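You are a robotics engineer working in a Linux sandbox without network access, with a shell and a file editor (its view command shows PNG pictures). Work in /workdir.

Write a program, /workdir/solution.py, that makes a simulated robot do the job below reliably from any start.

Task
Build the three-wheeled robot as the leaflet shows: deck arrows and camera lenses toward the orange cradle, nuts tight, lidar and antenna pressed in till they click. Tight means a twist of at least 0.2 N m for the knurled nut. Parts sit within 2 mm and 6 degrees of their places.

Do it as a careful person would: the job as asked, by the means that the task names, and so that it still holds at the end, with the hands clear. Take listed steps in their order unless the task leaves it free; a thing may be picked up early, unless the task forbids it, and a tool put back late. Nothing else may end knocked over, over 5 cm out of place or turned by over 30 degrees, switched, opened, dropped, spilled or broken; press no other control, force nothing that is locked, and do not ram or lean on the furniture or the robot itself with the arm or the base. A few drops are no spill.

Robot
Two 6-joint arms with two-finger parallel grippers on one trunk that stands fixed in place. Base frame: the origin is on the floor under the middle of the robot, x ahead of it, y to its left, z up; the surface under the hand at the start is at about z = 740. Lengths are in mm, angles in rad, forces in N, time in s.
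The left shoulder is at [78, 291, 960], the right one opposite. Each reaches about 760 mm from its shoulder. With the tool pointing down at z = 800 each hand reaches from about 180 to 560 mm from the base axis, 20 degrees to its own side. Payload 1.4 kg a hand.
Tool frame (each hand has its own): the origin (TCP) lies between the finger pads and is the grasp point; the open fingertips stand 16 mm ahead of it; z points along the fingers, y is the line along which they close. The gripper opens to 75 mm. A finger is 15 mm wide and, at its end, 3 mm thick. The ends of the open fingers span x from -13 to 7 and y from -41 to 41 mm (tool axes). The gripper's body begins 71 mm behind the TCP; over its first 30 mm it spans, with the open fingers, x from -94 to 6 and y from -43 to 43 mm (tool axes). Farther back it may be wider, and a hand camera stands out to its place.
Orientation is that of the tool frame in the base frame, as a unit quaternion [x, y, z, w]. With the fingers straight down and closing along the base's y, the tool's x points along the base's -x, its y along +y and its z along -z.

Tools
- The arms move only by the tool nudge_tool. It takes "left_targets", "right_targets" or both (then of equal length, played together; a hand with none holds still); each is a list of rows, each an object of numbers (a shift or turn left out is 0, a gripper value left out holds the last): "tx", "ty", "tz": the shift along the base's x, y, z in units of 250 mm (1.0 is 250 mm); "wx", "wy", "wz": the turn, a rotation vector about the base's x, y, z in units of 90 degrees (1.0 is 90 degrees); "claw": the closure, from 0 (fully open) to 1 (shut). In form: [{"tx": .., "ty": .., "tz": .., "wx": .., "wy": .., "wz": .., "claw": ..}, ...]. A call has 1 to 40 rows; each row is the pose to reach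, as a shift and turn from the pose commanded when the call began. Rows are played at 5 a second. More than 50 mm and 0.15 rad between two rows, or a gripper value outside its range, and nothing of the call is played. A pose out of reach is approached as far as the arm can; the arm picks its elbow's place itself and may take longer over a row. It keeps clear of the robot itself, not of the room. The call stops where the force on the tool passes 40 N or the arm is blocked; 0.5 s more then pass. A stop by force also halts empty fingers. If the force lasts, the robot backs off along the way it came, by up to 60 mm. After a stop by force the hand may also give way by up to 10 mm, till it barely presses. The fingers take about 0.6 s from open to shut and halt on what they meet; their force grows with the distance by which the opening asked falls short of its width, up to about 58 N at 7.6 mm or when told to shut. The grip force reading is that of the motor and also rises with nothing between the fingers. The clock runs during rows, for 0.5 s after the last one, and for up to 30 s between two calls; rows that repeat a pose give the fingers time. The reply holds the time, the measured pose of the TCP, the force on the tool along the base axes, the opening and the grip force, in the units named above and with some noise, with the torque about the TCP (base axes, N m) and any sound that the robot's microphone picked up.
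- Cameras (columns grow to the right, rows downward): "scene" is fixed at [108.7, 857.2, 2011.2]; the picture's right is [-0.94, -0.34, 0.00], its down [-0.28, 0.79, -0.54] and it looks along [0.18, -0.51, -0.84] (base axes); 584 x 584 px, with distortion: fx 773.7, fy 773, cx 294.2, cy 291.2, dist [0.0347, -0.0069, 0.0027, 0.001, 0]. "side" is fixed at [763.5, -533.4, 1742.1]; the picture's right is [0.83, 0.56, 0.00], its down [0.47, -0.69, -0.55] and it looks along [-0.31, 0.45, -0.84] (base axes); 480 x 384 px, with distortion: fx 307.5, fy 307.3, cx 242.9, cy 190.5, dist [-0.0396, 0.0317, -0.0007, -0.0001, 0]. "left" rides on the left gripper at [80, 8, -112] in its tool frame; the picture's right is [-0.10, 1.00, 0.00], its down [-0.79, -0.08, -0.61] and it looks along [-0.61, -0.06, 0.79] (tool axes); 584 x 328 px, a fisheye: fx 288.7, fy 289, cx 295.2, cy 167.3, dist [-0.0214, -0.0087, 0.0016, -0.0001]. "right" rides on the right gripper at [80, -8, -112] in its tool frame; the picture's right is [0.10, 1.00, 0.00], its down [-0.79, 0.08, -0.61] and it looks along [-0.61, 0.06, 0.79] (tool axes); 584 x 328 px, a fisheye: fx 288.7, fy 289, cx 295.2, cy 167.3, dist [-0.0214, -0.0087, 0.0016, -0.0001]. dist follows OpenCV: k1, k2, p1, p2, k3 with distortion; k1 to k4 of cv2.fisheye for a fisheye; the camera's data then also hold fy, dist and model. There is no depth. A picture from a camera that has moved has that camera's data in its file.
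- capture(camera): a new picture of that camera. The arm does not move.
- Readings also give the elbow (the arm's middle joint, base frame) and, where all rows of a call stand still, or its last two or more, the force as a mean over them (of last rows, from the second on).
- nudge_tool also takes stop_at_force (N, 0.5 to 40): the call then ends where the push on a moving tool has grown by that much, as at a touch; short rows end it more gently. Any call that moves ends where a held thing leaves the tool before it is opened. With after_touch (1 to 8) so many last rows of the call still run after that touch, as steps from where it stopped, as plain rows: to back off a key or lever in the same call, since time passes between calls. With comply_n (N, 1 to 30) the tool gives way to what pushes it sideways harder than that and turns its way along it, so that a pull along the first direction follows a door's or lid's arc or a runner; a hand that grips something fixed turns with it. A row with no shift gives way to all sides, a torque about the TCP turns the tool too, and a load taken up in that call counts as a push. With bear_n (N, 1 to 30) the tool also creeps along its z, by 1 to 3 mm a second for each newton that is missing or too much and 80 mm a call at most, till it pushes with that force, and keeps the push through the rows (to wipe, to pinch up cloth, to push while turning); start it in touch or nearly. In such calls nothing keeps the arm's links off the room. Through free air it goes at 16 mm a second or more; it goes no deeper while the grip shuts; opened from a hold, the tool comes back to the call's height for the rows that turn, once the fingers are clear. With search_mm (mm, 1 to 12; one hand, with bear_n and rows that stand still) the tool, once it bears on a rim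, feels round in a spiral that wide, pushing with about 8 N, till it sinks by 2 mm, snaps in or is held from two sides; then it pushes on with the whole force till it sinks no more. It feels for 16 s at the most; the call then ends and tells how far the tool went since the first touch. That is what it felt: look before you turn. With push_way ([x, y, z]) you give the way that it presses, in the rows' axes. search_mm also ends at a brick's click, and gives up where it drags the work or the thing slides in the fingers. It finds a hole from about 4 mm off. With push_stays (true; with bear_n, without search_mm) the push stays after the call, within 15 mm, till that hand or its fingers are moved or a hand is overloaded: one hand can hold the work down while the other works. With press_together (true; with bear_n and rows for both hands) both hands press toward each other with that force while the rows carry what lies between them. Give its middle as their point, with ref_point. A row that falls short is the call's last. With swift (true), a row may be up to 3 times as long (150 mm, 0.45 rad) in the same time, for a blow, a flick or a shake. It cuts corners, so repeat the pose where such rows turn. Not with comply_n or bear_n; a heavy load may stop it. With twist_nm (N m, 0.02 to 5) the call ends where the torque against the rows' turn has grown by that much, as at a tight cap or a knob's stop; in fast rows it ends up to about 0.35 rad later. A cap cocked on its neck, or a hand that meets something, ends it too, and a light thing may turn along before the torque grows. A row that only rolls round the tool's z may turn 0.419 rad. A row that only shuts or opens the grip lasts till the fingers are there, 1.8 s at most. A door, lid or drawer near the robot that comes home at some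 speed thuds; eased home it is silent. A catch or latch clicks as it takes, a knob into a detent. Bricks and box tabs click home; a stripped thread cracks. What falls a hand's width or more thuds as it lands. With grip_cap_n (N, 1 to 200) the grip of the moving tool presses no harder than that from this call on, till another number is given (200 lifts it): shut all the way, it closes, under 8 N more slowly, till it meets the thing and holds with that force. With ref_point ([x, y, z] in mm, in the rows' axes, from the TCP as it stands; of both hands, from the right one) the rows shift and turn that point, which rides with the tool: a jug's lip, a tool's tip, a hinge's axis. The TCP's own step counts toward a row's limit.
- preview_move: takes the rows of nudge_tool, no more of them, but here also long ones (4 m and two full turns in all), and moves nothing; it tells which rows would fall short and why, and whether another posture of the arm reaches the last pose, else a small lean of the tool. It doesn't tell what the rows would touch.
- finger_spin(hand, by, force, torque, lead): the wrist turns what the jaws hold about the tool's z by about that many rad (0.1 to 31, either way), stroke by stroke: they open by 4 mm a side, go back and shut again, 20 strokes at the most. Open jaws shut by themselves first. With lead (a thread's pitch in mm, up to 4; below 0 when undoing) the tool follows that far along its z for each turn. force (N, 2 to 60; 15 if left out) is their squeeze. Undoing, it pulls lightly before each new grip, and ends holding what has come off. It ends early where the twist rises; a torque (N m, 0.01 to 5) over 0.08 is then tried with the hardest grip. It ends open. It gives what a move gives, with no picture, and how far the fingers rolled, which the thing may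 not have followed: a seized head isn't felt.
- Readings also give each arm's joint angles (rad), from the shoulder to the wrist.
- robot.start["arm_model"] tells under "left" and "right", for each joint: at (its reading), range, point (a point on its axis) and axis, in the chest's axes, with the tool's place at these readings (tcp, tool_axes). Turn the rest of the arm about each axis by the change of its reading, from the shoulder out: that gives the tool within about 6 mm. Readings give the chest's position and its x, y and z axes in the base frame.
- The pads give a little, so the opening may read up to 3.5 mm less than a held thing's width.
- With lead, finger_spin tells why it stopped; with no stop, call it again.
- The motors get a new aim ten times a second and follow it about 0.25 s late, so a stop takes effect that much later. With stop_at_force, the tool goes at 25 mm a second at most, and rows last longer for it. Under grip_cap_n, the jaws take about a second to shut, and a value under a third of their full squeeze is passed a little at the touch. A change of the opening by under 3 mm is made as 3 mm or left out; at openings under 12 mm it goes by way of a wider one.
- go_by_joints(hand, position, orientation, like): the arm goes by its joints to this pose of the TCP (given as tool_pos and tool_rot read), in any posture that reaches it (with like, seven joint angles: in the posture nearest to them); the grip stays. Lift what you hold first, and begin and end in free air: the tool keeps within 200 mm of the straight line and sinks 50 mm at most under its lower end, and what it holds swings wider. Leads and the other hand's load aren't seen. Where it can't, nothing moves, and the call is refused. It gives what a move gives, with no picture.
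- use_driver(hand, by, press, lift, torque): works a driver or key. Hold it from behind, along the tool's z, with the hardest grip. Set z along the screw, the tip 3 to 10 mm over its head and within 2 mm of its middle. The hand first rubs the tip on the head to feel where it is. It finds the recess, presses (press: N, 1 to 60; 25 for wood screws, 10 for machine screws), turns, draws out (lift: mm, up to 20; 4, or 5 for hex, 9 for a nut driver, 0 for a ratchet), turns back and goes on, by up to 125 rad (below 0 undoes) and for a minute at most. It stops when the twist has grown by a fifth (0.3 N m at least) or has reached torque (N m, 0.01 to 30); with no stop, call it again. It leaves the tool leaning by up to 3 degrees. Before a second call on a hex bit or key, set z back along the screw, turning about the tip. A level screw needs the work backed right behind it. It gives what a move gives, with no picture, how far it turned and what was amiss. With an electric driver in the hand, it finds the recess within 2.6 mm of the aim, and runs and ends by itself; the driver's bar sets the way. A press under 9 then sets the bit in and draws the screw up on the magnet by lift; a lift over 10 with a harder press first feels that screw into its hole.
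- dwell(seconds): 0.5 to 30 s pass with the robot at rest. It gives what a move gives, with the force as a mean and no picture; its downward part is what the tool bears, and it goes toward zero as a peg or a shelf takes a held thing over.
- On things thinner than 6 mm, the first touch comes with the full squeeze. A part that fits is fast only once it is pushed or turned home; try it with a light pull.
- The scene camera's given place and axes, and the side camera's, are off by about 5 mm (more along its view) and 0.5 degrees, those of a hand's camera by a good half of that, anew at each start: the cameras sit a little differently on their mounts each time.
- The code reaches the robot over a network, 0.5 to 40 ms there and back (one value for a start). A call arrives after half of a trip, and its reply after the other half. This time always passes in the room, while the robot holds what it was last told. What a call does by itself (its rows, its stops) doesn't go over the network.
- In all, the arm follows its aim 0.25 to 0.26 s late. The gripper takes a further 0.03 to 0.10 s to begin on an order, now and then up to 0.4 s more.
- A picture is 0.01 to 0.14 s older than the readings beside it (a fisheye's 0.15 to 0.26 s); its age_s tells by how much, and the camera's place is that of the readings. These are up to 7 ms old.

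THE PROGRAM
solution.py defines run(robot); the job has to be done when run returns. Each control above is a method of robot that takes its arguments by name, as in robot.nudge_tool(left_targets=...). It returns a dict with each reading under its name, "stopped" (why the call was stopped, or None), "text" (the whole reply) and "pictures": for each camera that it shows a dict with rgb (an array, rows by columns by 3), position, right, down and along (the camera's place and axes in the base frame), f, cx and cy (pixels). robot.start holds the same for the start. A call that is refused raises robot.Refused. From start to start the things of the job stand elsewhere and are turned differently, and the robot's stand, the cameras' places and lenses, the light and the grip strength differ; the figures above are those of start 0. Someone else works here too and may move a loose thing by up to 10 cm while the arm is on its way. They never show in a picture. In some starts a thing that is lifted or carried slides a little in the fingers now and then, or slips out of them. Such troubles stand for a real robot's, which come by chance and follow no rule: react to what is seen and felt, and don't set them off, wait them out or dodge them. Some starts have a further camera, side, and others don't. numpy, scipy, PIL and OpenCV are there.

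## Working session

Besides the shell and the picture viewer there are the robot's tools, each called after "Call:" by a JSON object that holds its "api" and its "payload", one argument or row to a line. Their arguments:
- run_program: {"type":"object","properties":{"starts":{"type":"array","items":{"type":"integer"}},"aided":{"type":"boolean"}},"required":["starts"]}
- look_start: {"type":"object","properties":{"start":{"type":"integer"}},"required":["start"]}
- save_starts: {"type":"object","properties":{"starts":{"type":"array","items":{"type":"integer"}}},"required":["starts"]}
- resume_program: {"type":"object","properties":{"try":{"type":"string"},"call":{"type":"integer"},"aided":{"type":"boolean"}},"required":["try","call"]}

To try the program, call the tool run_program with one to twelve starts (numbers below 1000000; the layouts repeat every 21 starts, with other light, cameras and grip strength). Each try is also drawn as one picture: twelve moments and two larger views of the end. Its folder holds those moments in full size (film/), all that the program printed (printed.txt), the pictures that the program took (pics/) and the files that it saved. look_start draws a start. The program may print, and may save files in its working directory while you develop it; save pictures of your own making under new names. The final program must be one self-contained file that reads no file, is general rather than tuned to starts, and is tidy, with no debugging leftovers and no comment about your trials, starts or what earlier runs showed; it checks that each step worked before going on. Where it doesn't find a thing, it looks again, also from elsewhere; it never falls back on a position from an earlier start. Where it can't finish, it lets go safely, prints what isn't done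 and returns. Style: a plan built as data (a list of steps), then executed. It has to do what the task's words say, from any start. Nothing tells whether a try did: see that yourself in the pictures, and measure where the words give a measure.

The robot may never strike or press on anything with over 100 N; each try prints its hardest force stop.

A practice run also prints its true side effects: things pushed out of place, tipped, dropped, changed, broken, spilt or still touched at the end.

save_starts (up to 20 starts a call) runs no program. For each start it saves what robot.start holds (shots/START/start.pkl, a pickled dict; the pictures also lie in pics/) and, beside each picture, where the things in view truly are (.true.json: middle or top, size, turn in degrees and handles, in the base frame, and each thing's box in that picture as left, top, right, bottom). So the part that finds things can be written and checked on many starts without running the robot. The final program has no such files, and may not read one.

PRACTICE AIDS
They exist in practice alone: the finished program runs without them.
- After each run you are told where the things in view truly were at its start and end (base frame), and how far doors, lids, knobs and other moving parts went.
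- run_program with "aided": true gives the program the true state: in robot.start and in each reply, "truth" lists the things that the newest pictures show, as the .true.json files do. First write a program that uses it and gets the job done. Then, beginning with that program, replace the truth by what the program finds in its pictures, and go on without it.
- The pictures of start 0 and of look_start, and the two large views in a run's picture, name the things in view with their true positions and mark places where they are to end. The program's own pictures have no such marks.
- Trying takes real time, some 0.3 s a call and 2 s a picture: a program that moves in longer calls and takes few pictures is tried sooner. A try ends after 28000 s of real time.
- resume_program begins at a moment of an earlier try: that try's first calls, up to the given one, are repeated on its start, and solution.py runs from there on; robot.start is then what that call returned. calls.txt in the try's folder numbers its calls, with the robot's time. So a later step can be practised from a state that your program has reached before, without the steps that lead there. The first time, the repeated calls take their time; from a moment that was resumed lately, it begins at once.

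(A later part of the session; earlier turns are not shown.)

View /workdir/runs/037_start115/film.png

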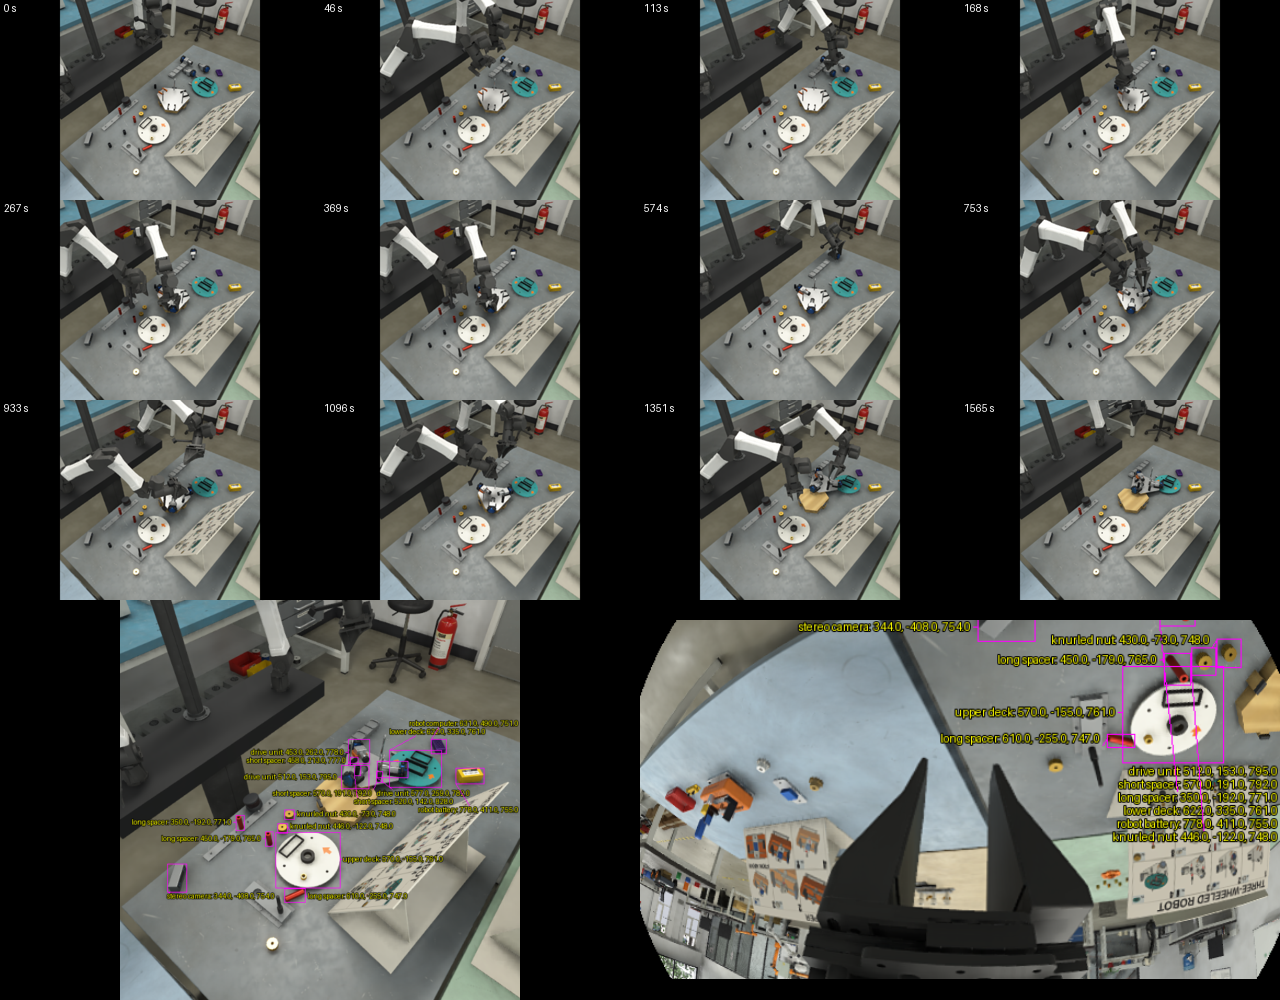

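```bash
cd /workdir && W=200 ./n 037 "checkpoint" | sed -n '/STEP 0/,/STEP 2/p' | grep -v "\] plan\|gripped" | cut -c1-170 | head -150
```

```text
[60 91s] === STEP 0 drive
[60 92s] move left 35.10 False [388.92 551.08 761.81] [ 7.45 42.56 98.64 20.92 3.21 8.59] [ 34.01 46.77 89.45 43.09 -18.95 -85.75]
[67 108s] pick miss [ 0.27 -0.01 -0.11 -0.05 0.11 -0.03] above 37.00 opening 51.10
[72 114s] see (0.79) 1.23 0.77
[72 114s] see (0.79) 1.27 0.77
[72 114s] see (0.00) 0.00 0.30
[75 122s] see (0.82) 0.76 0.80
[75 122s] see (0.81) 0.88 0.79
[75 122s] see (0.00) 0.00 0.30
[77 127s] set down [ 0.4 0.19 1.34 -0.02 0.04 0.09]
[82 131s] relocate (drive) ([391.66 441.05 770.96])
[88 138s] move left 35.10 True [453.65 80.87 785.02] [ 22.17 32.43 110.61 23.34 6.55 20.42] [-28.31 47.3 79.88 39.94 -6.49 -27.57]
[95 144s] pick miss [ 1.12 -0.25 0.23 -0.04 0.02 0. ] above 27.61 opening 51.10
[100 149s] see (0.59) 1.64 0.56
[100 149s] see (0.59) 1.85 0.56
[100 149s] see (0.52) 3.40 0.46
[103 155s] see (0.61) 0.40 0.60
[103 155s] see (0.61) 0.74 0.60
[103 155s] see (0.62) 0.52 0.61
[105 161s] hover [-3.59 -0.14 9.12 2.76 3.51 0.12]
[108 164s] see (0.63 0.63) 0.48 0.62
[108 164s] see (0.63 0.61) 0.51 0.62
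[108 164s] see (0.63 0.65) 0.67 0.63
[108 164s] see (0.64 0.61) 0.66 0.61
[108 165s] see (0.56 0.59) 2.52 0.54
[108 165s] see (0.65 0.61) 0.79 0.62
[109 167s] approach [-0.41 0.87 5.36 2.89 3.65 0.11] lean [ 2.95 3.82 -0. ]
[110 168s] rub 0 [-1.61 2.24 1.4 3.14 4.09 0.17] swing 7 lag [ 0.59 1.4 -0.71 -0.08 -0.02 -0.11]
[111 170s] rub 1 [-1.53 0.41 1.32 3.06 4.13 -0.05] swing 7.00 lag [-0.8 1.61 -0.7 -0.07 -0.11 -0.13]
[112 171s] rub 2 [0.99 1.99 1.27 2.64 4.01 0.25] swing 8.47 lag [ 0.63 1.47 -0.2 -0.6 -0.4 -0.03]
[113 173s] rub 3 [ 1.15 -0.4 1.34 2.94 3.83 -0.15] swing 10.04 lag [-1. 1.85 -0.19 -0.59 0.27 -0.12]
[114 174s] rub 4 [1.39 2.04 1.37 2.5 4.03 0.3 ] swing 11.28 lag [ 0.92 1.54 -0.25 -0.61 -0.51 -0.01]
[115 176s] rub 5 [ 1.65 -1.01 1.17 3.31 3.7 -0.33] swing 12.51 lag [-1.06 1.41 -0.09 -0.81 0.68 -0.14]
[116 178s] rub 6 [1.08 2.69 0.88 2.3 4.37 0.44] swing 13.49 lag [ 0.97 1.55 -0.23 -0.9 -0.83 -0.02]
[117 180s] rub 7 [ 1.39 -6.46 1.13 3.29 3.82 -0.97] swing 14.21 lag [-0.65 1.57 -0.26 -0.68 0.6 -0.13]
[118 182s] rub 8 [ 1.53 -0.92 0.98 1.91 4.58 0.12] swing 12.75 lag [ 1.12 1.52 -0.32 -0.6 -1.27 -0. ]
[119 184s] rub 9 [ 1.59 -4.36 1.08 2.97 4. -0.63] swing 12.73 lag [-0.87 1.6 -0.45 -0.6 0.26 -0.12]
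[120 186s] rub 10 [ 1.64 -0.73 0.85 1.96 4.59 0.13] swing 13.56 lag [ 1.21 1.49 -0.47 -0.67 -1.22 -0. ]
[121 188s] rub 11 [ 2.42 -6.85 0.68 2.84 4.05 -0.9 ] swing 14.31 lag [-0.83 1.46 -0.4 -0.69 0.11 -0.12]
[122 191s] rub 12 [ 4.09 -3.77 0.62 1.14 4.73 -0.03] swing 14.06 lag [ 1.3 1.4 -0.22 -0.88 -2.02 0.09]
[125 194s] see (0.62 0.53) 0.25 0.57
[125 194s] see (0.55 0.62) 0.28 0.58
[125 194s] see (0.62 0.53) 0.42 0.57
[125 194s] see (0.59 0.62) 0.27 0.60
[125 194s] see (0.57 0.53) 1.69 0.52
[125 195s] see (0.53 0.62) 0.36 0.57
[125 195s] missed [ 5.65 -4.49 1.25 1.17 4.61 0.22]
[129 201s] see (0.63 0.54) 0.32 0.58
[129 201s] see (0.55 0.62) 0.44 0.58
[129 201s] see (0.62 0.54) 0.40 0.58
[129 201s] see (0.57 0.63) 0.36 0.59
[129 202s] see (0.63 0.53) 0.28 0.58
[129 202s] see (0.56 0.63) 0.52 0.59
[130 204s] hover [-4.75 -2.34 8.55 2.85 3.9 -0.36]
[133 207s] see (0.62 0.68) 0.64 0.64
[133 207s] see (0.68 0.61) 0.67 0.63
[133 207s] see (0.62 0.67) 0.79 0.63
[133 207s] see (0.68 0.61) 0.80 0.64
[133 208s] see (0.56 0.64) 2.35 0.56
[133 208s] see (0.71 0.62) 0.85 0.65
[134 210s] approach [-1.39 -0.39 4.38 3. 3.59 -0.02] lean [ 2.96 3.81 -0. ]
[135 211s] rub 0 [-3.76 2.1 -0.36 3.3 4.25 0.29] swing 7 lag [ 0.53 1.22 -0.83 -0.14 -0.05 -0.01]
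[136 213s] rub 1 [-3.68 -0.49 -0.82 3.45 4.2 -0.11] swing 7.00 lag [-0.63 1.46 -1.1 -0.13 0.08 -0.12]
[137 214s] rub 2 [-2.86 1.84 -0.4 3.45 4.12 0.21] swing 8.16 lag [ 0.8 1.44 -1.12 -0.23 0.14 -0.02]
[138 216s] rub 3 [-2.33 -3.35 -0.64 3.55 4.03 -0.5 ] swing 9.43 lag [-0.5 1.38 -1.18 -0.22 0.24 -0.13]
[139 218s] rub 4 [-0.81 1.58 -0.54 3.28 4.04 0.2 ] swing 9.56 lag [ 0.96 1.2 -0.82 -0.35 -0.16 -0.01]
[140 219s] rub 5 [-3.24 -1.47 -5.72 3.68 4.68 -0.23] swing 9.78 lag [-0.85 0.75 -0.9 0.06 -0.14 -0.12]
[141 222s] down [ 0.18 1.9 -12.6 0.27 -0.04 0.27] -1.20 to 0.00
[147 226s] verify 0.57 [-0.04 0.33 0.64 -0.34 -0.29 0.05] 0.57 [-0.13 0.42 1.15 0.36 0.38 0.03]
[147 228s] === STEP 1 drive
[147 228s] move left 51.20 True [570.93 13.14 785.02] [ 19.05 46.14 110.08 -26.01 17.89 38.7 ] [-30.87 63.19 61.68 14.37 5.18 33.66]
[154 236s] pick miss [ 0.35 0.65 0.43 0.1 0.16 -0.04] above 37.00 opening 67.20
[159 241s] see (0.80) 2.74 0.76
[159 241s] see (0.81) 3.03 0.76
[159 242s] see (0.00) 0.00 0.30
[162 248s] see (0.75) 0.55 0.74
[162 248s] see (0.76) 0.78 0.75
[162 249s] see (0.00) 0.00 0.30
[163 251s] hover [-1.36 0.88 12.11 1.54 3.92 0.23]
[165 253s] see (0.78) 0.29 0.77
[165 253s] see (0.77) 0.34 0.77
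[165 254s] see (0.00) 0.00 0.30
[167 257s] approach [-2.48 -0.5 4.91 1.75 4.73 -0.02] lean [ 1.86 4.45 -0. ]
[168 259s] rub 0 [-3.01 -0.17 2.27 1.71 5.04 -0.03] swing 7 lag [ 0.61 1.51 -0.72 0.07 -0.02 -0.05]
[169 260s] rub 1 [-1.8 -2.44 1.96 1.73 4.97 -0.22] swing 7.00 lag [-0.36 1.38 -0.16 -0.13 0.1 -0.05]
[170 262s] rub 2 [-1.7 -0.31 2.17 1.72 4.93 -0.03] swing 8.29 lag [ 0.78 1.8 -0.15 -0.12 0.11 -0.06]
[171 264s] rub 3 [-1.71 -2.7 2.08 1.77 4.92 -0.22] swing 9.64 lag [-0.54 1.91 -0.12 -0.15 0.23 -0.04]
[172 266s] rub 4 [-1.08 4.91 1.52 1.71 4.88 0.5 ] swing 10.88 lag [ 0.52 1.4 0. 0.07 0.22 -0.06]
[173 268s] rub 5 [-0.8 -0.46 1.39 1.91 4.72 0.08] swing 10.04 lag [-0.72 1.59 -0.15 0.13 0.61 -0.06]
[174 270s] rub 6 [-0.89 3.53 1.24 1.76 4.83 0.4 ] swing 10.09 lag [ 0.59 1.63 -0.34 0.26 0.22 -0.04]
[175 272s] rub 7 [-0.11 -1.28 1.05 1.8 4.71 -0.03] swing 10.70 lag [-0.73 1.46 -0.26 0.34 0.4 -0.05]
[176 274s] rub 8 [0.1 4.61 0.81 1.62 4.75 0.48] swing 10.97 lag [ 0.55 1.6 -0.45 0.48 0.1 -0.04]
[177 276s] rub 9 [ 1.07 -2.4 0.81 1.7 4.57 -0.13] swing 10.81 lag [-0.65 1.46 -0.33 0.47 0.4 -0.04]
[178 278s] rub 10 [1.76 4.43 0.97 1.52 4.55 0.45] swing 10.21 lag [ 0.49 1.52 -0.28 0.35 0.1 -0.05]
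[179 280s] rub 11 [2.02 0.09 1.04 1.61 4.46 0.1 ] swing 9.68 lag [-0.79 1.61 -0.42 0.37 0.38 -0.04]
[180 282s] rub 12 [1.86 2.62 0.83 1.58 4.51 0.33] swing 10.14 lag [ 0.69 1.63 -0.62 0.47 0.32 -0.04]
[181 284s] rub 13 [ 2.12 -3.71 1.16 1.65 4.42 -0.25] swing 11.32 lag [-0.57 1.65 -0.79 0.48 0.5 -0.05]
[182 286s] rub 14 [6.41 6.87 1.42 1.17 3.98 0.72] swing 10.99 lag [ 0.32 0.85 0.44 0.04 0.19 -0.03]
[184 288s] see (0.72) 0.28 0.72
[184 288s] see (0.72) 0.42 0.71
[184 288s] see (0.00) 0.00 0.30
[184 288s] missed [6.24 7.01 1.57 1.14 3.97 0.77]
[187 293s] see (0.77) 0.17 0.77
[187 293s] see (0.77) 0.23 0.76
[187 294s] see (0.00) 0.00 0.30
[188 295s] hover [-3.29 -1.19 9.33 1.64 4.35 -0.06]
[190 297s] see (0.76) 0.32 0.75
[190 297s] see (0.75) 0.36 0.74
[190 298s] see (0.00) 0.00 0.30
[191 300s] approach [-2.49 -0.28 4.04 2.03 5.02 0.09] lean [ 1.86 4.45 -0. ]
[192 301s] rub 0 [-3.5 1.33 1.47 2.16 5.3 0.18] swing 7 lag [ 0.39 1.5 -0.87 0.12 0.14 -0.26]
[193 303s] rub 1 [-3.43 -0.89 1.41 2.12 5.32 -0.05] swing 7.00 lag [-0.64 1.73 -1.05 0.12 0.05 -0.26]
[194 304s] rub 2 [-3.47 1.03 1.43 2.15 5.3 0.15] swing 8.32 lag [ 0.52 1.84 -1.23 0.12 0.16 -0.27]
[195 306s] rub 3 [-2.56 -3.62 1.16 2.17 5.18 -0.25] swing 9.75 lag [-0.63 1.76 -1.11 0.13 0.33 -0.25]
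[196 308s] rub 4 [-1.42 -0.53 1.68 2.09 5.15 0.09] swing 10.09 lag [ 0.76 1.32 -0.58 -0.2 0.32 -0.15]
[197 310s] rub 5 [ 0.23 -6.03 1.76 2.06 5. -0.47] swing 11.06 lag [-0.56 1.02 -0.06 -0.37 0.33 -0.26]
[198 311s] rub 6 [-0.02 1.78 1.42 2.01 5.08 0.25] swing 11.06 lag [ 0.59 1.37 -0.26 -0.2 0.2 -0.27]
[199 313s] rub 7 [-0.06 -4.72 0.88 2.06 5.11 -0.38] swing 10.13 lag [-0.64 1.33 -0.43 0.02 0.2 -0.27]
[200 315s] rub 8 [-0.17 -3.01 0.75 2.07 5.12 -0.15] swing 9.73 lag [ 1. 1.38 -0.62 0.02 0.31 -0.18]
[201 316s] rub 9 [ 0.05 -5.89 0.8 2.03 5.12 -0.43] swing 11.25 lag [-0.65 1.36 -0.73 0. 0.22 -0.16]
[202 318s] rub 10 [0.08 3.92 0.93 1.93 5.13 0.49] swing 12.30 lag [ 0.46 1.39 -0.91 0.02 0.13 -0.16]
[203 320s] rub 11 [ 2.7 -5.2 1.49 1.83 4.78 -0.34] swing 10.57 lag [-0.67 1. -0.3 -0.22 0.21 -0.16]
[204 322s] rub 12 [ 2.75 -2.82 1.27 1.83 4.8 -0.11] swing 9.12 lag [ 0.82 1.33 -0.4 -0.26 0.21 -0.15]
[205 324s] rub 13 [ 3.38 -5.54 1.28 1.76 4.75 -0.39] swing 10.37 lag [-0.65 1.28 -0.39 -0.27 0.15 -0.16]
[207 326s] see (0.74) 0.20 0.74
[207 326s] see (0.74) 0.32 0.73
[207 326s] see (0.00) 0.00 0.30
[207 326s] missed [ 4.15 -6.09 1.18 1.7 4.64 -0.41]
[210 330s] see (0.75) 0.20 0.75
[210 330s] see (0.75) 0.28 0.74
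[210 331s] see (0.00) 0.00 0.30
[211 333s] hover [-4.2 -1.08 8.87 1.74 4.55 -0.09]
[213 334s] see (0.77) 0.14 0.77
[213 334s] see (0.77) 0.21 0.76
[213 335s] see (0.00) 0.00 0.30
[214 337s] approach [-2.37 -0.93 4.23 1.96 4.73 -0.18] lean [ 1.88 4.44 -0. ]
[215 338s] rub 0 [-3.46 0.36 1.06 2.04 5.06 -0.1 ] swing 7 lag [ 0.6 1.47 -0.89 0.3 -0.01 -0.16]
[216 340s] rub 1 [-2.36 -2.1 1.21 2.09 5.13 -0.39] swing 7.00 lag [-0.37 1.21 -0.07 -0.38 -0.05 -0.27]
[217 341s] rub 2 [-2.22 0.14 1.14 2.07 5.12 -0.11] swing 8.22 lag [ 0.73 1.66 0.01 -0.39 -0.01 -0.16]
[218 343s] rub 3 [-1.63 -2.54 1.29 2.11 5.05 -0.34] swing 9.52 lag [-0.52 1.68 0.31 -0.49 0.12 -0.16]
[219 345s] rub 4 [-1.99 2.71 0.76 2.14 5.1 0.18] swing 10.65 lag [ 0.73 1.59 0.09 -0.29 0.21 -0.16]
[220 347s] rub 5 [-1.96 -0.19 0.36 2.31 5.04 -0.08] swing 10.74 lag [-0.81 1.56 -0.05 -0.2 0.38 -0.27]
[221 348s] rub 6 [-2.11 4.21 0.29 2.21 5.11 0.36] swing 11.78 lag [ 0.71 1.63 -0.25 -0.1 0.23 -0.17]
[222 351s] rub 7 [-1.74 -0.64 0.06 2.42 4.94 0.01] swing 12.22 lag [-0.85 1.52 -0.33 0. 0.62 -0.16]
[223 353s] rub 8 [-0.67 4.43 0.34 2.17 4.89 0.44] swing 12.48 lag [ 0.78 1.48 -0.21 0.02 0.23 -0.15]
[224 355s] rub 9 [ 0.04 -2.48 0.38 2.18 4.72 -0.24] swing 12.65 lag [-0.77 1.61 -0.4 0.19 0.34 -0.25]
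[225 357s] rub 10 [ 0.4 8.51 -0.09 1.89 4.78 0.76] swing 12.08 lag [ 0.29 1.51 -0.48 0.3 -0.01 -0.17]
[226 359s] rub 11 [ 1.17 -0.7 0.28 1.93 4.6 -0.08] swing 9.89 lag [-0.73 1.64 -0.65 0.43 0.22 -0.17]
[227 361s] rub 12 [2.75 2.87 0.1 1.72 4.49 0.23] swing 8.40 lag [ 0.46 1.29 -0.26 0.39 -0.02 -0.16]
[228 363s] rub 13 [3.43 0.22 0.5 1.77 4.35 0.01] swing 9.17 lag [-0.76 1.55 -0.25 0.18 0.22 -0.17]
```

```bash
cd /workdir && W=200 ./n 037 "checkpoint" | sed -n '/STEP 3/,/STEP 4/p' | grep -v "\] plan\|gripped" | awk '/ see /{k=$1; if(k==p){printf " | %s", substr($0,index($0,"see")+4)} else {printf "\n%s",$0}; p=k; next} {printf "\n%s",$0; p=""}' | cut -c1-190 | head -190
```

```text
[464 727s] === STEP 3 short
[464 728s] move left 14 True [597.85 81.62 785.13] [-17.21 33.69 135.05 -23.82 42.21 43.74] [-16.34 53.96 84.99 -7.82 22.93 18.39]
[472 738s] pick miss [-0.03 2.14 0.76 0.02 0.19 0.13] above 25.88 opening 30.00
[477 744s] see (0.93) 1.66 0.91
[481 754s] see (0.94) 0.80 0.93
[483 760s] hover [-4.19 0.02 11.41 -1.33 -5.04 0. ]
[486 762s] see (0.86 0.00) 0.38 0.69 | (0.90 0.85) 0.55 0.87
[487 764s] approach [-0.18 -1.25 4.74 -1.4 -5.07 0. ] lean [-1.28 -4.6 0. ]
[488 765s] rub 0 [-1.08 1.9 -1.05 -1.18 -4.5 0. ] swing 7 lag [ 0.5 1.45 -0.49 1.5 -0.18 -0. ]
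[489 767s] rub 1 [-1.46 0.09 -1.78 -1.19 -4.38 0. ] swing 7.00 lag [-0.56 1.67 -0.67 1.39 -0.29 -0.01]
[490 769s] rub 2 [-1.28 2.03 -1.98 -1.14 -4.4 0. ] swing 8.48 lag [ 0.64 1.67 -0.78 1.4 -0.17 -0.01]
[491 770s] rub 3 [-1.1 0.19 -2.01 -1.07 -4.44 0. ] swing 9.90 lag [-0.72 1.86 -0.92 1.41 0.05 -0.02]
[492 773s] rub 4 [-0.71 3.68 -1.53 -1.25 -4.33 0. ] swing 11.36 lag [ 0.73 1.78 -0.8 1.11 -0.34 0.1 ]
[493 775s] rub 5 [-0.04 0.16 -1.29 -1.21 -4.47 0. ] swing 12.17 lag [-0.94 1.68 -0.89 1.19 -0.17 -0.01]
[494 777s] rub 6 [ 0.08 3.9 -1.52 -1.28 -4.44 0. ] swing 12.96 lag [ 0.88 1.64 -0.99 1.22 -0.34 0.09]
[495 780s] rub 7 [ 0.94 -0.23 -2.04 -1.06 -4.53 0. ] swing 13.66 lag [-0.95 1.58 -0.96 1.2 0.22 -0.01]
[496 783s] rub 8 [ 1.75 3.79 -5.75 -1.17 -4.16 0. ] swing 14.21 lag [ 1.06 1.18 -0.63 1.1 -0.3 0.1 ]
[497 789s] down [ 38.58 4.55 -24.98 -6.78 -8.65 -0. ] 76.02 to 0.00
[498 795s] rub 0 [ 37.07 3.95 -24.47 -9.35 -6.75 -0.01] swing 7 lag [-0.35 1.69 0.59 1.77 -1.63 3.09]
[501 798s] see (0.54 0.00) 2.44 0.41 | (0.00 0.54) 2.44 0.41 | (0.70 0.89) 8.59 0.67 | (0.00 0.71) 7.81 0.45 | (0.49 0.43) 5.98 0.36 | (0.79 0.72) 10.36 0.59
[502 808s] down [ 29.68 6.19 -26.8 -6.82 -9.15 -0. ] 74.20 to 0.00
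[503 816s] rub 0 [ 27.93 3.97 -25.8 -9.67 -7.42 -0.01] swing 7 lag [-0.37 1.66 0.32 2.7 -1.41 3.31]
[506 820s] see (0.61 0.00) 2.54 0.46 | (0.00 0.61) 2.54 0.46 | (0.64 0.00) 5.37 0.43 | (0.83 0.60) 5.47 0.64 | (0.79 0.85) 7.71 0.69 | (0.00 0.50) 12.06 0.22
[507 832s] TEXT (stopped in row 11 (left hand): the force on the tool passed its limit at 49 N (the readings are from after the stop); the commanded pose is now the measured one)
[507 832s] TROUBLE the left arm was stopped: stopped in row 11 (left hand): the force on the tool passed its limit at 49 N (the readings are from after the stop); the commanded pose is now t
[513 847s] move left 14 True [598.32 81.28 785.13] [-26.97 51.97 63. 25.92 -26.81 -29.57] [-16.27 53.75 84.8 -7.44 23.09 18.42]
[516 851s] relocate (short) ([602.37 82.22 866.17])
[522 861s] move right 14 True [598.95 80.94 785.19] [-11.52 45.32 102.51 35.16 -52.98 -92.78] [34.07 62.69 65.88 0. -8.85 -6.17]
[533 873s] pick miss [2.19 3.76 2.1 0.25 0.52 0.72] above 23.77 opening 30.00
[539 879s] see (0.93) 1.97 0.90
[543 890s] see (0.95) 0.59 0.94
[545 896s] hover [-1.17 -7.19 15.14 1.87 -6.56 0.03]
[548 898s] see (0.96 0.95) 0.29 0.95
[549 901s] approach [-2.83 -0.33 3.96 2.17 -4.36 0.02] lean [ 2.37 -4.14 -0. ]
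[550 904s] rub 0 [-3.23 0.65 2.2 1.83 -4.31 0.02] swing 7 lag [ 0.56 2.26 -0.52 1.6 0.39 0.72]
[551 906s] rub 1 [-3.48 -2.36 2.24 1.99 -4.24 0.02] swing 7.00 lag [-0.17 2.5 -0.75 1.62 1.03 0.96]
[552 908s] rub 2 [-3.27 0.56 1.97 1.98 -4.24 0.02] swing 8.00 lag [ 0.74 2.57 -0.79 1.61 0.94 0.95]
[553 910s] rub 3 [-3.16 -2.76 1.81 1.98 -4.26 0.02] swing 9.03 lag [-0.3 2.66 -0.88 1.61 1.16 1.07]
[554 913s] rub 4 [-2.36 0.13 2.58 2.06 -4.33 0.02] swing 9.90 lag [ 0.98 2.35 -0.9 1.54 1.16 1.06]
[555 915s] rub 5 [-2.41 -4.04 2.34 2.03 -4.35 0.02] swing 10.95 lag [-0.37 2.12 -1.13 1.6 1.15 1.06]
[556 918s] rub 6 [-1.82 -0.76 2.61 2. -4.43 0.02] swing 11.48 lag [ 1.11 2.04 -1.11 1.55 0.82 1.06]
[557 920s] rub 7 [ -3.19 -11.18 -1.07 1.65 -3.99 0.02] swing 12.37 lag [ 0.09 1.86 -1.26 1.21 1.05 1.13]
[558 923s] rub 8 [-4.6 -3.92 -5.81 1.16 -3.43 0.02] swing 10.40 lag [ 1.24 1.79 -1.32 0.65 0.64 1.13]
[561 926s] see (0.96 0.94) 0.74 0.94
[561 926s] missed [-4.94 -6.89 -5.36 0.57 -3.87 0.02]
[565 932s] see (0.96 0.95) 0.11 0.95
[566 933s] hover [-2.91 -4.56 14.21 2.59 -5.15 0.03]
[569 936s] see (0.96 0.89) 0.24 0.92
[570 938s] approach [-1.86 -0.56 3.61 2.41 -4.06 0.02] lean [ 2.4 -4.13 -0. ]
[571 940s] rub 0 [-2.29 0.25 2.16 2.09 -4.17 0.02] swing 7 lag [ 0.51 2.33 -0.7 1.87 0.32 0.74]
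[572 942s] rub 1 [-2.7 -2.14 2.14 2.4 -3.95 0.02] swing 7.00 lag [-0.15 2.43 -0.74 1.87 1.13 0.82]
[573 944s] rub 2 [-2.56 -0.21 2.27 2.41 -3.96 0.02] swing 8.24 lag [ 0.82 2.56 -0.73 1.87 1.11 0.82]
[574 946s] rub 3 [-2.33 -2.86 1.92 2.48 -3.93 0.02] swing 9.67 lag [-0.26 2.57 -0.64 1.86 1.41 0.93]
[575 949s] rub 4 [-1.93 -0.6 2.46 2.52 -3.99 0.02] swing 10.81 lag [ 1.1 2.38 -0.71 1.85 1.37 0.92]
[576 952s] rub 5 [-2.08 -5.96 2.63 2.61 -3.91 0.02] swing 12.10 lag [-0.14 2.16 -0.87 1.8 1.65 0.93]
[577 954s] rub 6 [-4.06 -5.53 -1.99 1.64 -3.51 0.02] swing 12.15 lag [ 1.44 1.91 -0.92 1.06 0.57 1.03]
[580 958s] see (0.97 0.88) 0.26 0.92
[580 958s] missed [-3.31 -7.91 -1.88 0.99 -3.8 0.02]
[584 963s] see (0.97 0.96) 0.53 0.95
[585 965s] hover [-4.9 -5.98 11.11 2.58 -4.78 0.03]
[588 967s] see (0.96 0.95) 0.25 0.95
[591 972s] approach [-2.04 0.88 5.95 2.65 -4.66 0.03] lean [ 2.41 -4.12 -0. ]
[592 974s] rub 0 [-3.28 0.36 1.78 2.15 -4.45 0.02] swing 7 lag [ 0.6 2.37 -0.7 1.71 0.34 0.7 ]
[593 976s] rub 1 [-3.47 0.92 1.62 2.35 -4.38 0.02] swing 7.00 lag [-0.19 2.47 -0.82 1.72 0.98 0.94]
[594 978s] rub 2 [-3.17 2.25 2.03 2.41 -4.42 0.02] swing 8.98 lag [ 0.87 2.62 -0.9 1.71 1.07 0.98]
[595 980s] rub 3 [-3.1 -0.19 1.6 2.6 -4.31 0.02] swing 10.65 lag [-0.26 2.67 -0.99 1.79 1.48 1. ]
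[596 983s] rub 4 [-2.21 1.38 2.04 2.53 -4.34 0.02] swing 11.87 lag [ 1.2 2.31 -0.8 1.5 1.26 0.99]
[597 986s] rub 5 [-2.28 -0.35 1.73 2.46 -4.37 0.02] swing 13.44 lag [-0.54 2.41 -0.98 1.49 1.27 1.11]
[598 989s] rub 6 [-1.02 2.86 2.05 2.4 -4.61 0.02] swing 14.95 lag [ 1.27 2.24 -0.83 1.48 0.98 1.22]
[599 992s] rub 7 [-0.55 -0.56 0.47 2.58 -4.49 0.02] swing 15.00 lag [-0.59 2.12 -0.85 1.69 1.66 1.31]
[600 996s] rub 8 [ 0.28 2.96 -4.41 2.05 -4.5 0.02] swing 15.00 lag [ 1.17 1.8 -0.71 1.72 0.69 1.34]
[601 1004s] down [ 26.87 -4.51 -25.19 8.58 -4.33 0.03] 75.81 to 0.00
[602 1010s] rub 0 [ 24.51 -1.94 -23.11 9.78 -3.07 0.02] swing 7 lag [ 1.43 2.6 0.42 1.54 2.61 -0.49]
[605 1014s] see (0.69 0.00) 2.78 0.52 | (0.00 0.69) 2.78 0.52 | (0.85 0.88) 7.58 0.74 | (0.00 0.85) 7.18 0.57 | (0.88 0.88) 7.63 0.76 | (0.72 0.86) 8.71 0.65
[606 1030s] down [ 21.17 6.75 -28.78 8.04 -7.05 0.04] 72.22 to 0.00
[607 1036s] rub 0 [ 16.46 10.93 -27.65 9.29 -5.61 0.03] swing 7 lag [ 0.64 2.53 0.12 2.73 3.36 -1.24]
[610 1040s] see (0.00 0.00) 0.00 0.30 | (0.00 0.00) 0.00 0.30 | (0.78 0.86) 5.52 0.73 | (0.88 0.88) 5.54 0.79
[611 1050s] down [ 9.2 8.82 -41.59 7.23 -4.35 0.03] 59.41 to 0.00
[612 1054s] rub 0 [ 8.47 6.66 -40.25 7.43 -4.27 0.03] swing 7 lag [ 0.21 2.5 0.33 2.41 0.45 -0.3 ]
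[618 1063s] verify 0.76 [-1.49 -2.96 0.33 -0.95 -0.05 -0. ] 0.74 [-2.04 -3.05 0.91 -1.5 -0.61 0. ]
[622 1069s] verify 0.72 [-1.13 -3.21 0.14 -1.45 0.13 -0. ] 0.60 [ 0.12 -4.95 2.84 -1.77 0.68 -0. ]
[625 1073s] verify 0.70 [-0.84 -1.92 -1.84 -0.78 -0.65 0. ] 0.71 [ -0.68 -3.41 -32.29 -1.71 -0.3 0. ]
[625 1073s] TROUBLE the short spacer does not sit right
[626 1077s] move left 14 True [599.96 83.62 785.28] [-14.81 48.88 90.78 -14.64 26.21 17.57] [-12.13 56.9 83.16 -10.21 39.96 27.59]
[634 1085s] pick miss [ 0.84 0.36 0.72 0.04 0.22 -0.49] above 25.77 opening 30.00
[637 1092s] down [ 3.35 -0.28 -71.87 -3.82 -0.73 0.01] 29.13 to 0.00
[638 1096s] rub 0 [ 2.2 2.79 -71.66 -4.24 -0.51 0. ] swing 7 lag [ 0.18 1.81 0.31 1.61 -1.18 0.11]
[639 1099s] rub 1 [ 2.36 1. -71.42 -4.25 -0.53 0. ] swing 7.00 lag [-0.81 1.82 0.32 1.61 -1.17 0.12]
[640 1102s] rub 2 [ 2.53 2.91 -71.54 -4.25 -0.54 0. ] swing 8.48 lag [ 0.35 1.76 0.39 1.59 -1.18 0.12]
[641 1105s] rub 3 [ 2.48 1.13 -71.58 -4.22 -0.54 0. ] swing 9.92 lag [-1.07 1.82 0.38 1.58 -1.18 0.01]
[642 1109s] rub 4 [ 2.5 3.29 -71.57 -4.25 -0.53 0. ] swing 11.41 lag [ 0.6 1.8 0.39 1.59 -1.17 0.13]
[643 1113s] rub 5 [ 2.44 1.4 -71.72 -4.22 -0.52 0. ] swing 12.75 lag [-1.35 1.8 0.38 1.58 -1.17 0.02]
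[645 1116s] see (0.53) 0.80 0.52 | (0.53) 1.94 0.50 | (0.48) 11.16 0.29
[646 1123s] down [ 3.11 1.38 -71.73 -3.75 -0.1 0. ] 29.27 to 0.00
[647 1127s] rub 0 [ 2.61 2.07 -71.32 -4.12 0.02 0. ] swing 7 lag [ 0.13 1.78 0.37 1.7 -1.01 0.25]
[648 1129s] rub 1 [ 2.43 0.13 -71.45 -4.14 0.04 0. ] swing 7.00 lag [-0.9 1.8 0.35 1.69 -1.13 0.14]
[649 1132s] rub 2 [ 2.45 2.13 -71.4 -4.15 0.02 0. ] swing 8.43 lag [ 0.24 1.81 0.36 1.69 -1.13 0.15]
[650 1135s] rub 3 [ 2.51 0.34 -71.29 -4.14 0.02 0. ] swing 9.83 lag [-1.17 1.82 0.36 1.69 -1.13 0.14]
[651 1138s] rub 4 [ 2.42 2.38 -71.22 -4.2 0.01 0. ] swing 11.31 lag [ 0.48 1.8 0.37 1.7 -1.24 0.14]
[652 1141s] rub 5 [ 2.46 0.44 -71.32 -4.16 0.03 0. ] swing 12.70 lag [-1.43 1.81 0.36 1.69 -1.13 0.14]
[654 1144s] see (0.52) 0.34 0.51 | (0.52) 0.69 0.50 | (0.00) 0.00 0.30
[655 1150s] down [ 3.39 0.9 -71.41 -3.65 -0.37 0. ] 29.59 to 0.00
[656 1154s] rub 0 [ 2.49 1.63 -71.1 -4.05 -0.17 0. ] swing 7 lag [ 0.12 1.79 0.37 1.58 -1.21 0.14]
[657 1157s] rub 1 [ 2.54 0.1 -71.1 -4.02 -0.2 0. ] swing 7.00 lag [-0.93 1.81 0.37 1.58 -1.22 0.02]
[658 1159s] rub 2 [ 2.55 2.11 -71.05 -4.03 -0.23 0. ] swing 8.59 lag [ 0.23 1.8 0.38 1.59 -1.24 0.02]
[659 1162s] rub 3 [ 2.51 0.12 -71.11 -4.02 -0.2 0. ] swing 9.99 lag [-1.19 1.81 0.37 1.58 -1.24 0.02]
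[660 1165s] rub 4 [ 2.55 2.52 -71.09 -4.05 -0.19 0. ] swing 11.40 lag [ 0.46 1.8 0.39 1.59 -1.23 0.13]
[661 1168s] rub 5 [ 2.52 0.31 -71.12 -4.03 -0.2 0. ] swing 12.64 lag [-1.43 1.82 0.37 1.58 -1.24 0.02]
[666 1174s] verify 0.00 [ 0. 0. 0. 0. 0. -0.] 0.00 [ 0. 0. 0. 0. 0. -0.]
[669 1178s] verify 0.75 [-0.11 -0.62 -0.52 -2.52 -1.62 0.01] 0.67 [ 0.58 0.54 -26.13 -0.48 -7.83 0.02]
[669 1178s] === STEP 4 short
```

```bash
cd /workdir && ls dev runs | tr '\n' ' '; echo; grep -l "search_mm\|comply_n\|bear_n" -r dev tmp/*.py tmp/src_* 2>/dev/null | tr '\n' ' '; echo; grep -l "search_mm\|comply_n\|bear_n" runs/*/calls.txt | tr '\n' ' '; echo; cat tmp/q3.py; cat tmp/pics.py; python tmp/q3.py 037 left 0 494-507
```

```text
dev: base.py batch.py build.py bview.py devvis.py dims.json dims.py dv.py explore2.py explore_lib.py fingers.py m_full.py m_main.py m_survey.py m_x1.py m_x2.py m_x3.py m_x4.py m_x5.py m_x6.py mk008.py seq.py tail.py  runs: 003_start21 004_start0 005_start12 006_start9 007_start38 008_start38 009_start17 010_start10 010_start2 010_start7 011_start10 011_start2 012_start0 012_start10 012_start12 012_start13 012_start3 012_start5 012_start7 012_start9 013_start14 014_start14 015_start14 016_start14 017_start14 018_start14 019_start14 020_start14 021_start14 022_start14 023_start14 024_start14 025_start14 026_start14 027_start11 028_start16 029_start16 030_start14 031_start13 032_start13 033_start13 034_start13 035_start95 036_start95 037_start115 
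dev/m_x1.py 

"""q3.py RUN hand base a-b : aims (rebuilt from rows) vs readings"""
exec(open('/workdir/dev/dv.py').read())
import pickle
run,h,base=sys.argv[1],sys.argv[2],int(sys.argv[3]); lo,hi=map(int,sys.argv[4].split('-'))
L=pickle.load(open(rundir(run)+'/tape.pkl','rb'))
def Q(r):
    q=np.array(r[h+'_joint angles']); s=SIDE[h]; return np.array([s*q[0],q[1],q[3],q[4],s*(q[5]-np.pi/2),s*q[6]])
aim=state(*sys.argv[5].split(':')).rig.arms[h].aim if len(sys.argv)>5 else Q(L[0][2])
T=tool_at(h,aim)
for i,(n,kw,r,dt) in enumerate(L):
    rows=kw.get(h+'_targets')
    if rows:
        t=rows[-1]; T=twisted(T,np.array([t[k] for k in ("tx","ty","tz","wx","wy","wz")])*np.repeat([250,np.pi/2],3))
    if lo<=i+base<=hi and n!='capture' and 'refused' not in r:
        q=Q(r); a=joints_for(h,T)
        print(i+base,n[:5],len(rows or []),'read',np.degrees(q).round(2),'lag',np.degrees(a-q).round(2),'pos',r[h+'_tool_pos'],'F',r[h+'_force'])
# pics.py RUN scale cols idx... : pictures of a tape by call number (resumed runs: offset by base)
exec(open('/workdir/dev/dv.py').read())
import re
run=sys.argv[1]; sc=float(sys.argv[2]); cols=int(sys.argv[3]); L=tape(run)
base=int(re.match(r'\[(\d+)',open(rundir(run)+'/notes.txt').read())[1]); base=base if base>20 else 0
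caps=[i+base for i,e in enumerate(L) if e[0]=='capture']
want=[]
for a in sys.argv[4:]:
    lo,_,hi=a.partition('-'); want+=[c for c in caps if int(lo)<=c<=int(hi or lo)]
ims=[]
for c in want:
    cam=L[c-base][1]['camera']; im=L[c-base][2]['pictures'][cam]['rgb']
    im=cv2.resize((255*(im/255.)**.75).astype(np.uint8),None,fx=sc,fy=sc,interpolation=cv2.INTER_CUBIC); cv2.putText(im,f'{c} {cam}',(4,14),0,.5,(255,255,0),1); ims.append(im)
print(want); sheet(ims,cols)
494 nudge 7 read [-15.81  40.79  86.     4.7   23.08  16.79] lag [ 1.59 -0.05 -1.38  1.79 -0.27  0.61] pos [594.5, 93.4, 876.1] F [-5.9, 0.1, 0.6]
495 nudge 7 read [-16.5   40.91  85.77   4.7   22.51  16.9 ] lag [-0.27 -0.15 -1.18  1.74  0.31  0.51] pos [592.9, 87.8, 875.5] F [-3.9, 3.8, 1.5]
496 nudge 7 read [-15.81  41.6   85.31   4.81  23.02  16.79] lag [ 1.71 -0.49 -0.97  1.66 -0.22  0.61] pos [595.8, 92.4, 872.1] F [-5.7, -0.7, 0.8]
497 nudge 21 read [-15.53  49.1   82.68  -8.02  23.82  11.57] lag [-0.72  3.99  1.34  3.67 -2.18  4.53] pos [631.4, 80.2, 851.3] F [-13.6, 8.5, 16.2]
498 nudge 14 read [-14.9   49.22  82.51  -8.02  25.2    8.48] lag [ 0.26 -0.22  0.78  1.98 -1.72  3.49] pos [630.6, 80.8, 852.0] F [-4.1, 3.3, 7.2]
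499 dwell 0 read [-14.9   49.22  82.51  -8.02  25.31   8.42] lag [ 0.26 -0.22  0.78  1.98 -1.83  3.55] pos [630.3, 80.7, 851.9] F [-4.4, 3.1, 8.0]
502 nudge 18 read [-14.78  51.39  95.63 -39.48  25.48   6.02] lag [-1.3   3.63  2.63  5.21 -3.38  5.42] pos [635.0, 77.9, 842.7] F [-14.2, 9.3, 19.1]
503 nudge 18 read [-14.38  51.51  95.68 -40.22  26.8    2.69] lag [ 0.26 -0.35  0.73  2.79 -1.57  3.52] pos [633.4, 77.8, 844.0] F [-8.4, 3.8, 5.9]
504 dwell 0 read [-14.32  51.51  95.68 -40.28  26.92   2.58] lag [ 0.21 -0.35  0.73  2.85 -1.69  3.63] pos [633.2, 77.6, 844.0] F [-7.0, 4.8, 6.2]
507 nudge 19 read [-11.97  55.81 101.87 -63.03  34.48  -5.5 ] lag [ -1.37  16.28  -4.15 -18.57  -8.83   2.85] pos [618.1, 81.3, 844.0] F [-2.4, 2.1, 2.9]
```

```bash
cd /workdir && python tmp/pics.py 037 1.0 2 485 486 500 501 505 506
```

```text
[485, 486, 500, 501, 505, 506]
```

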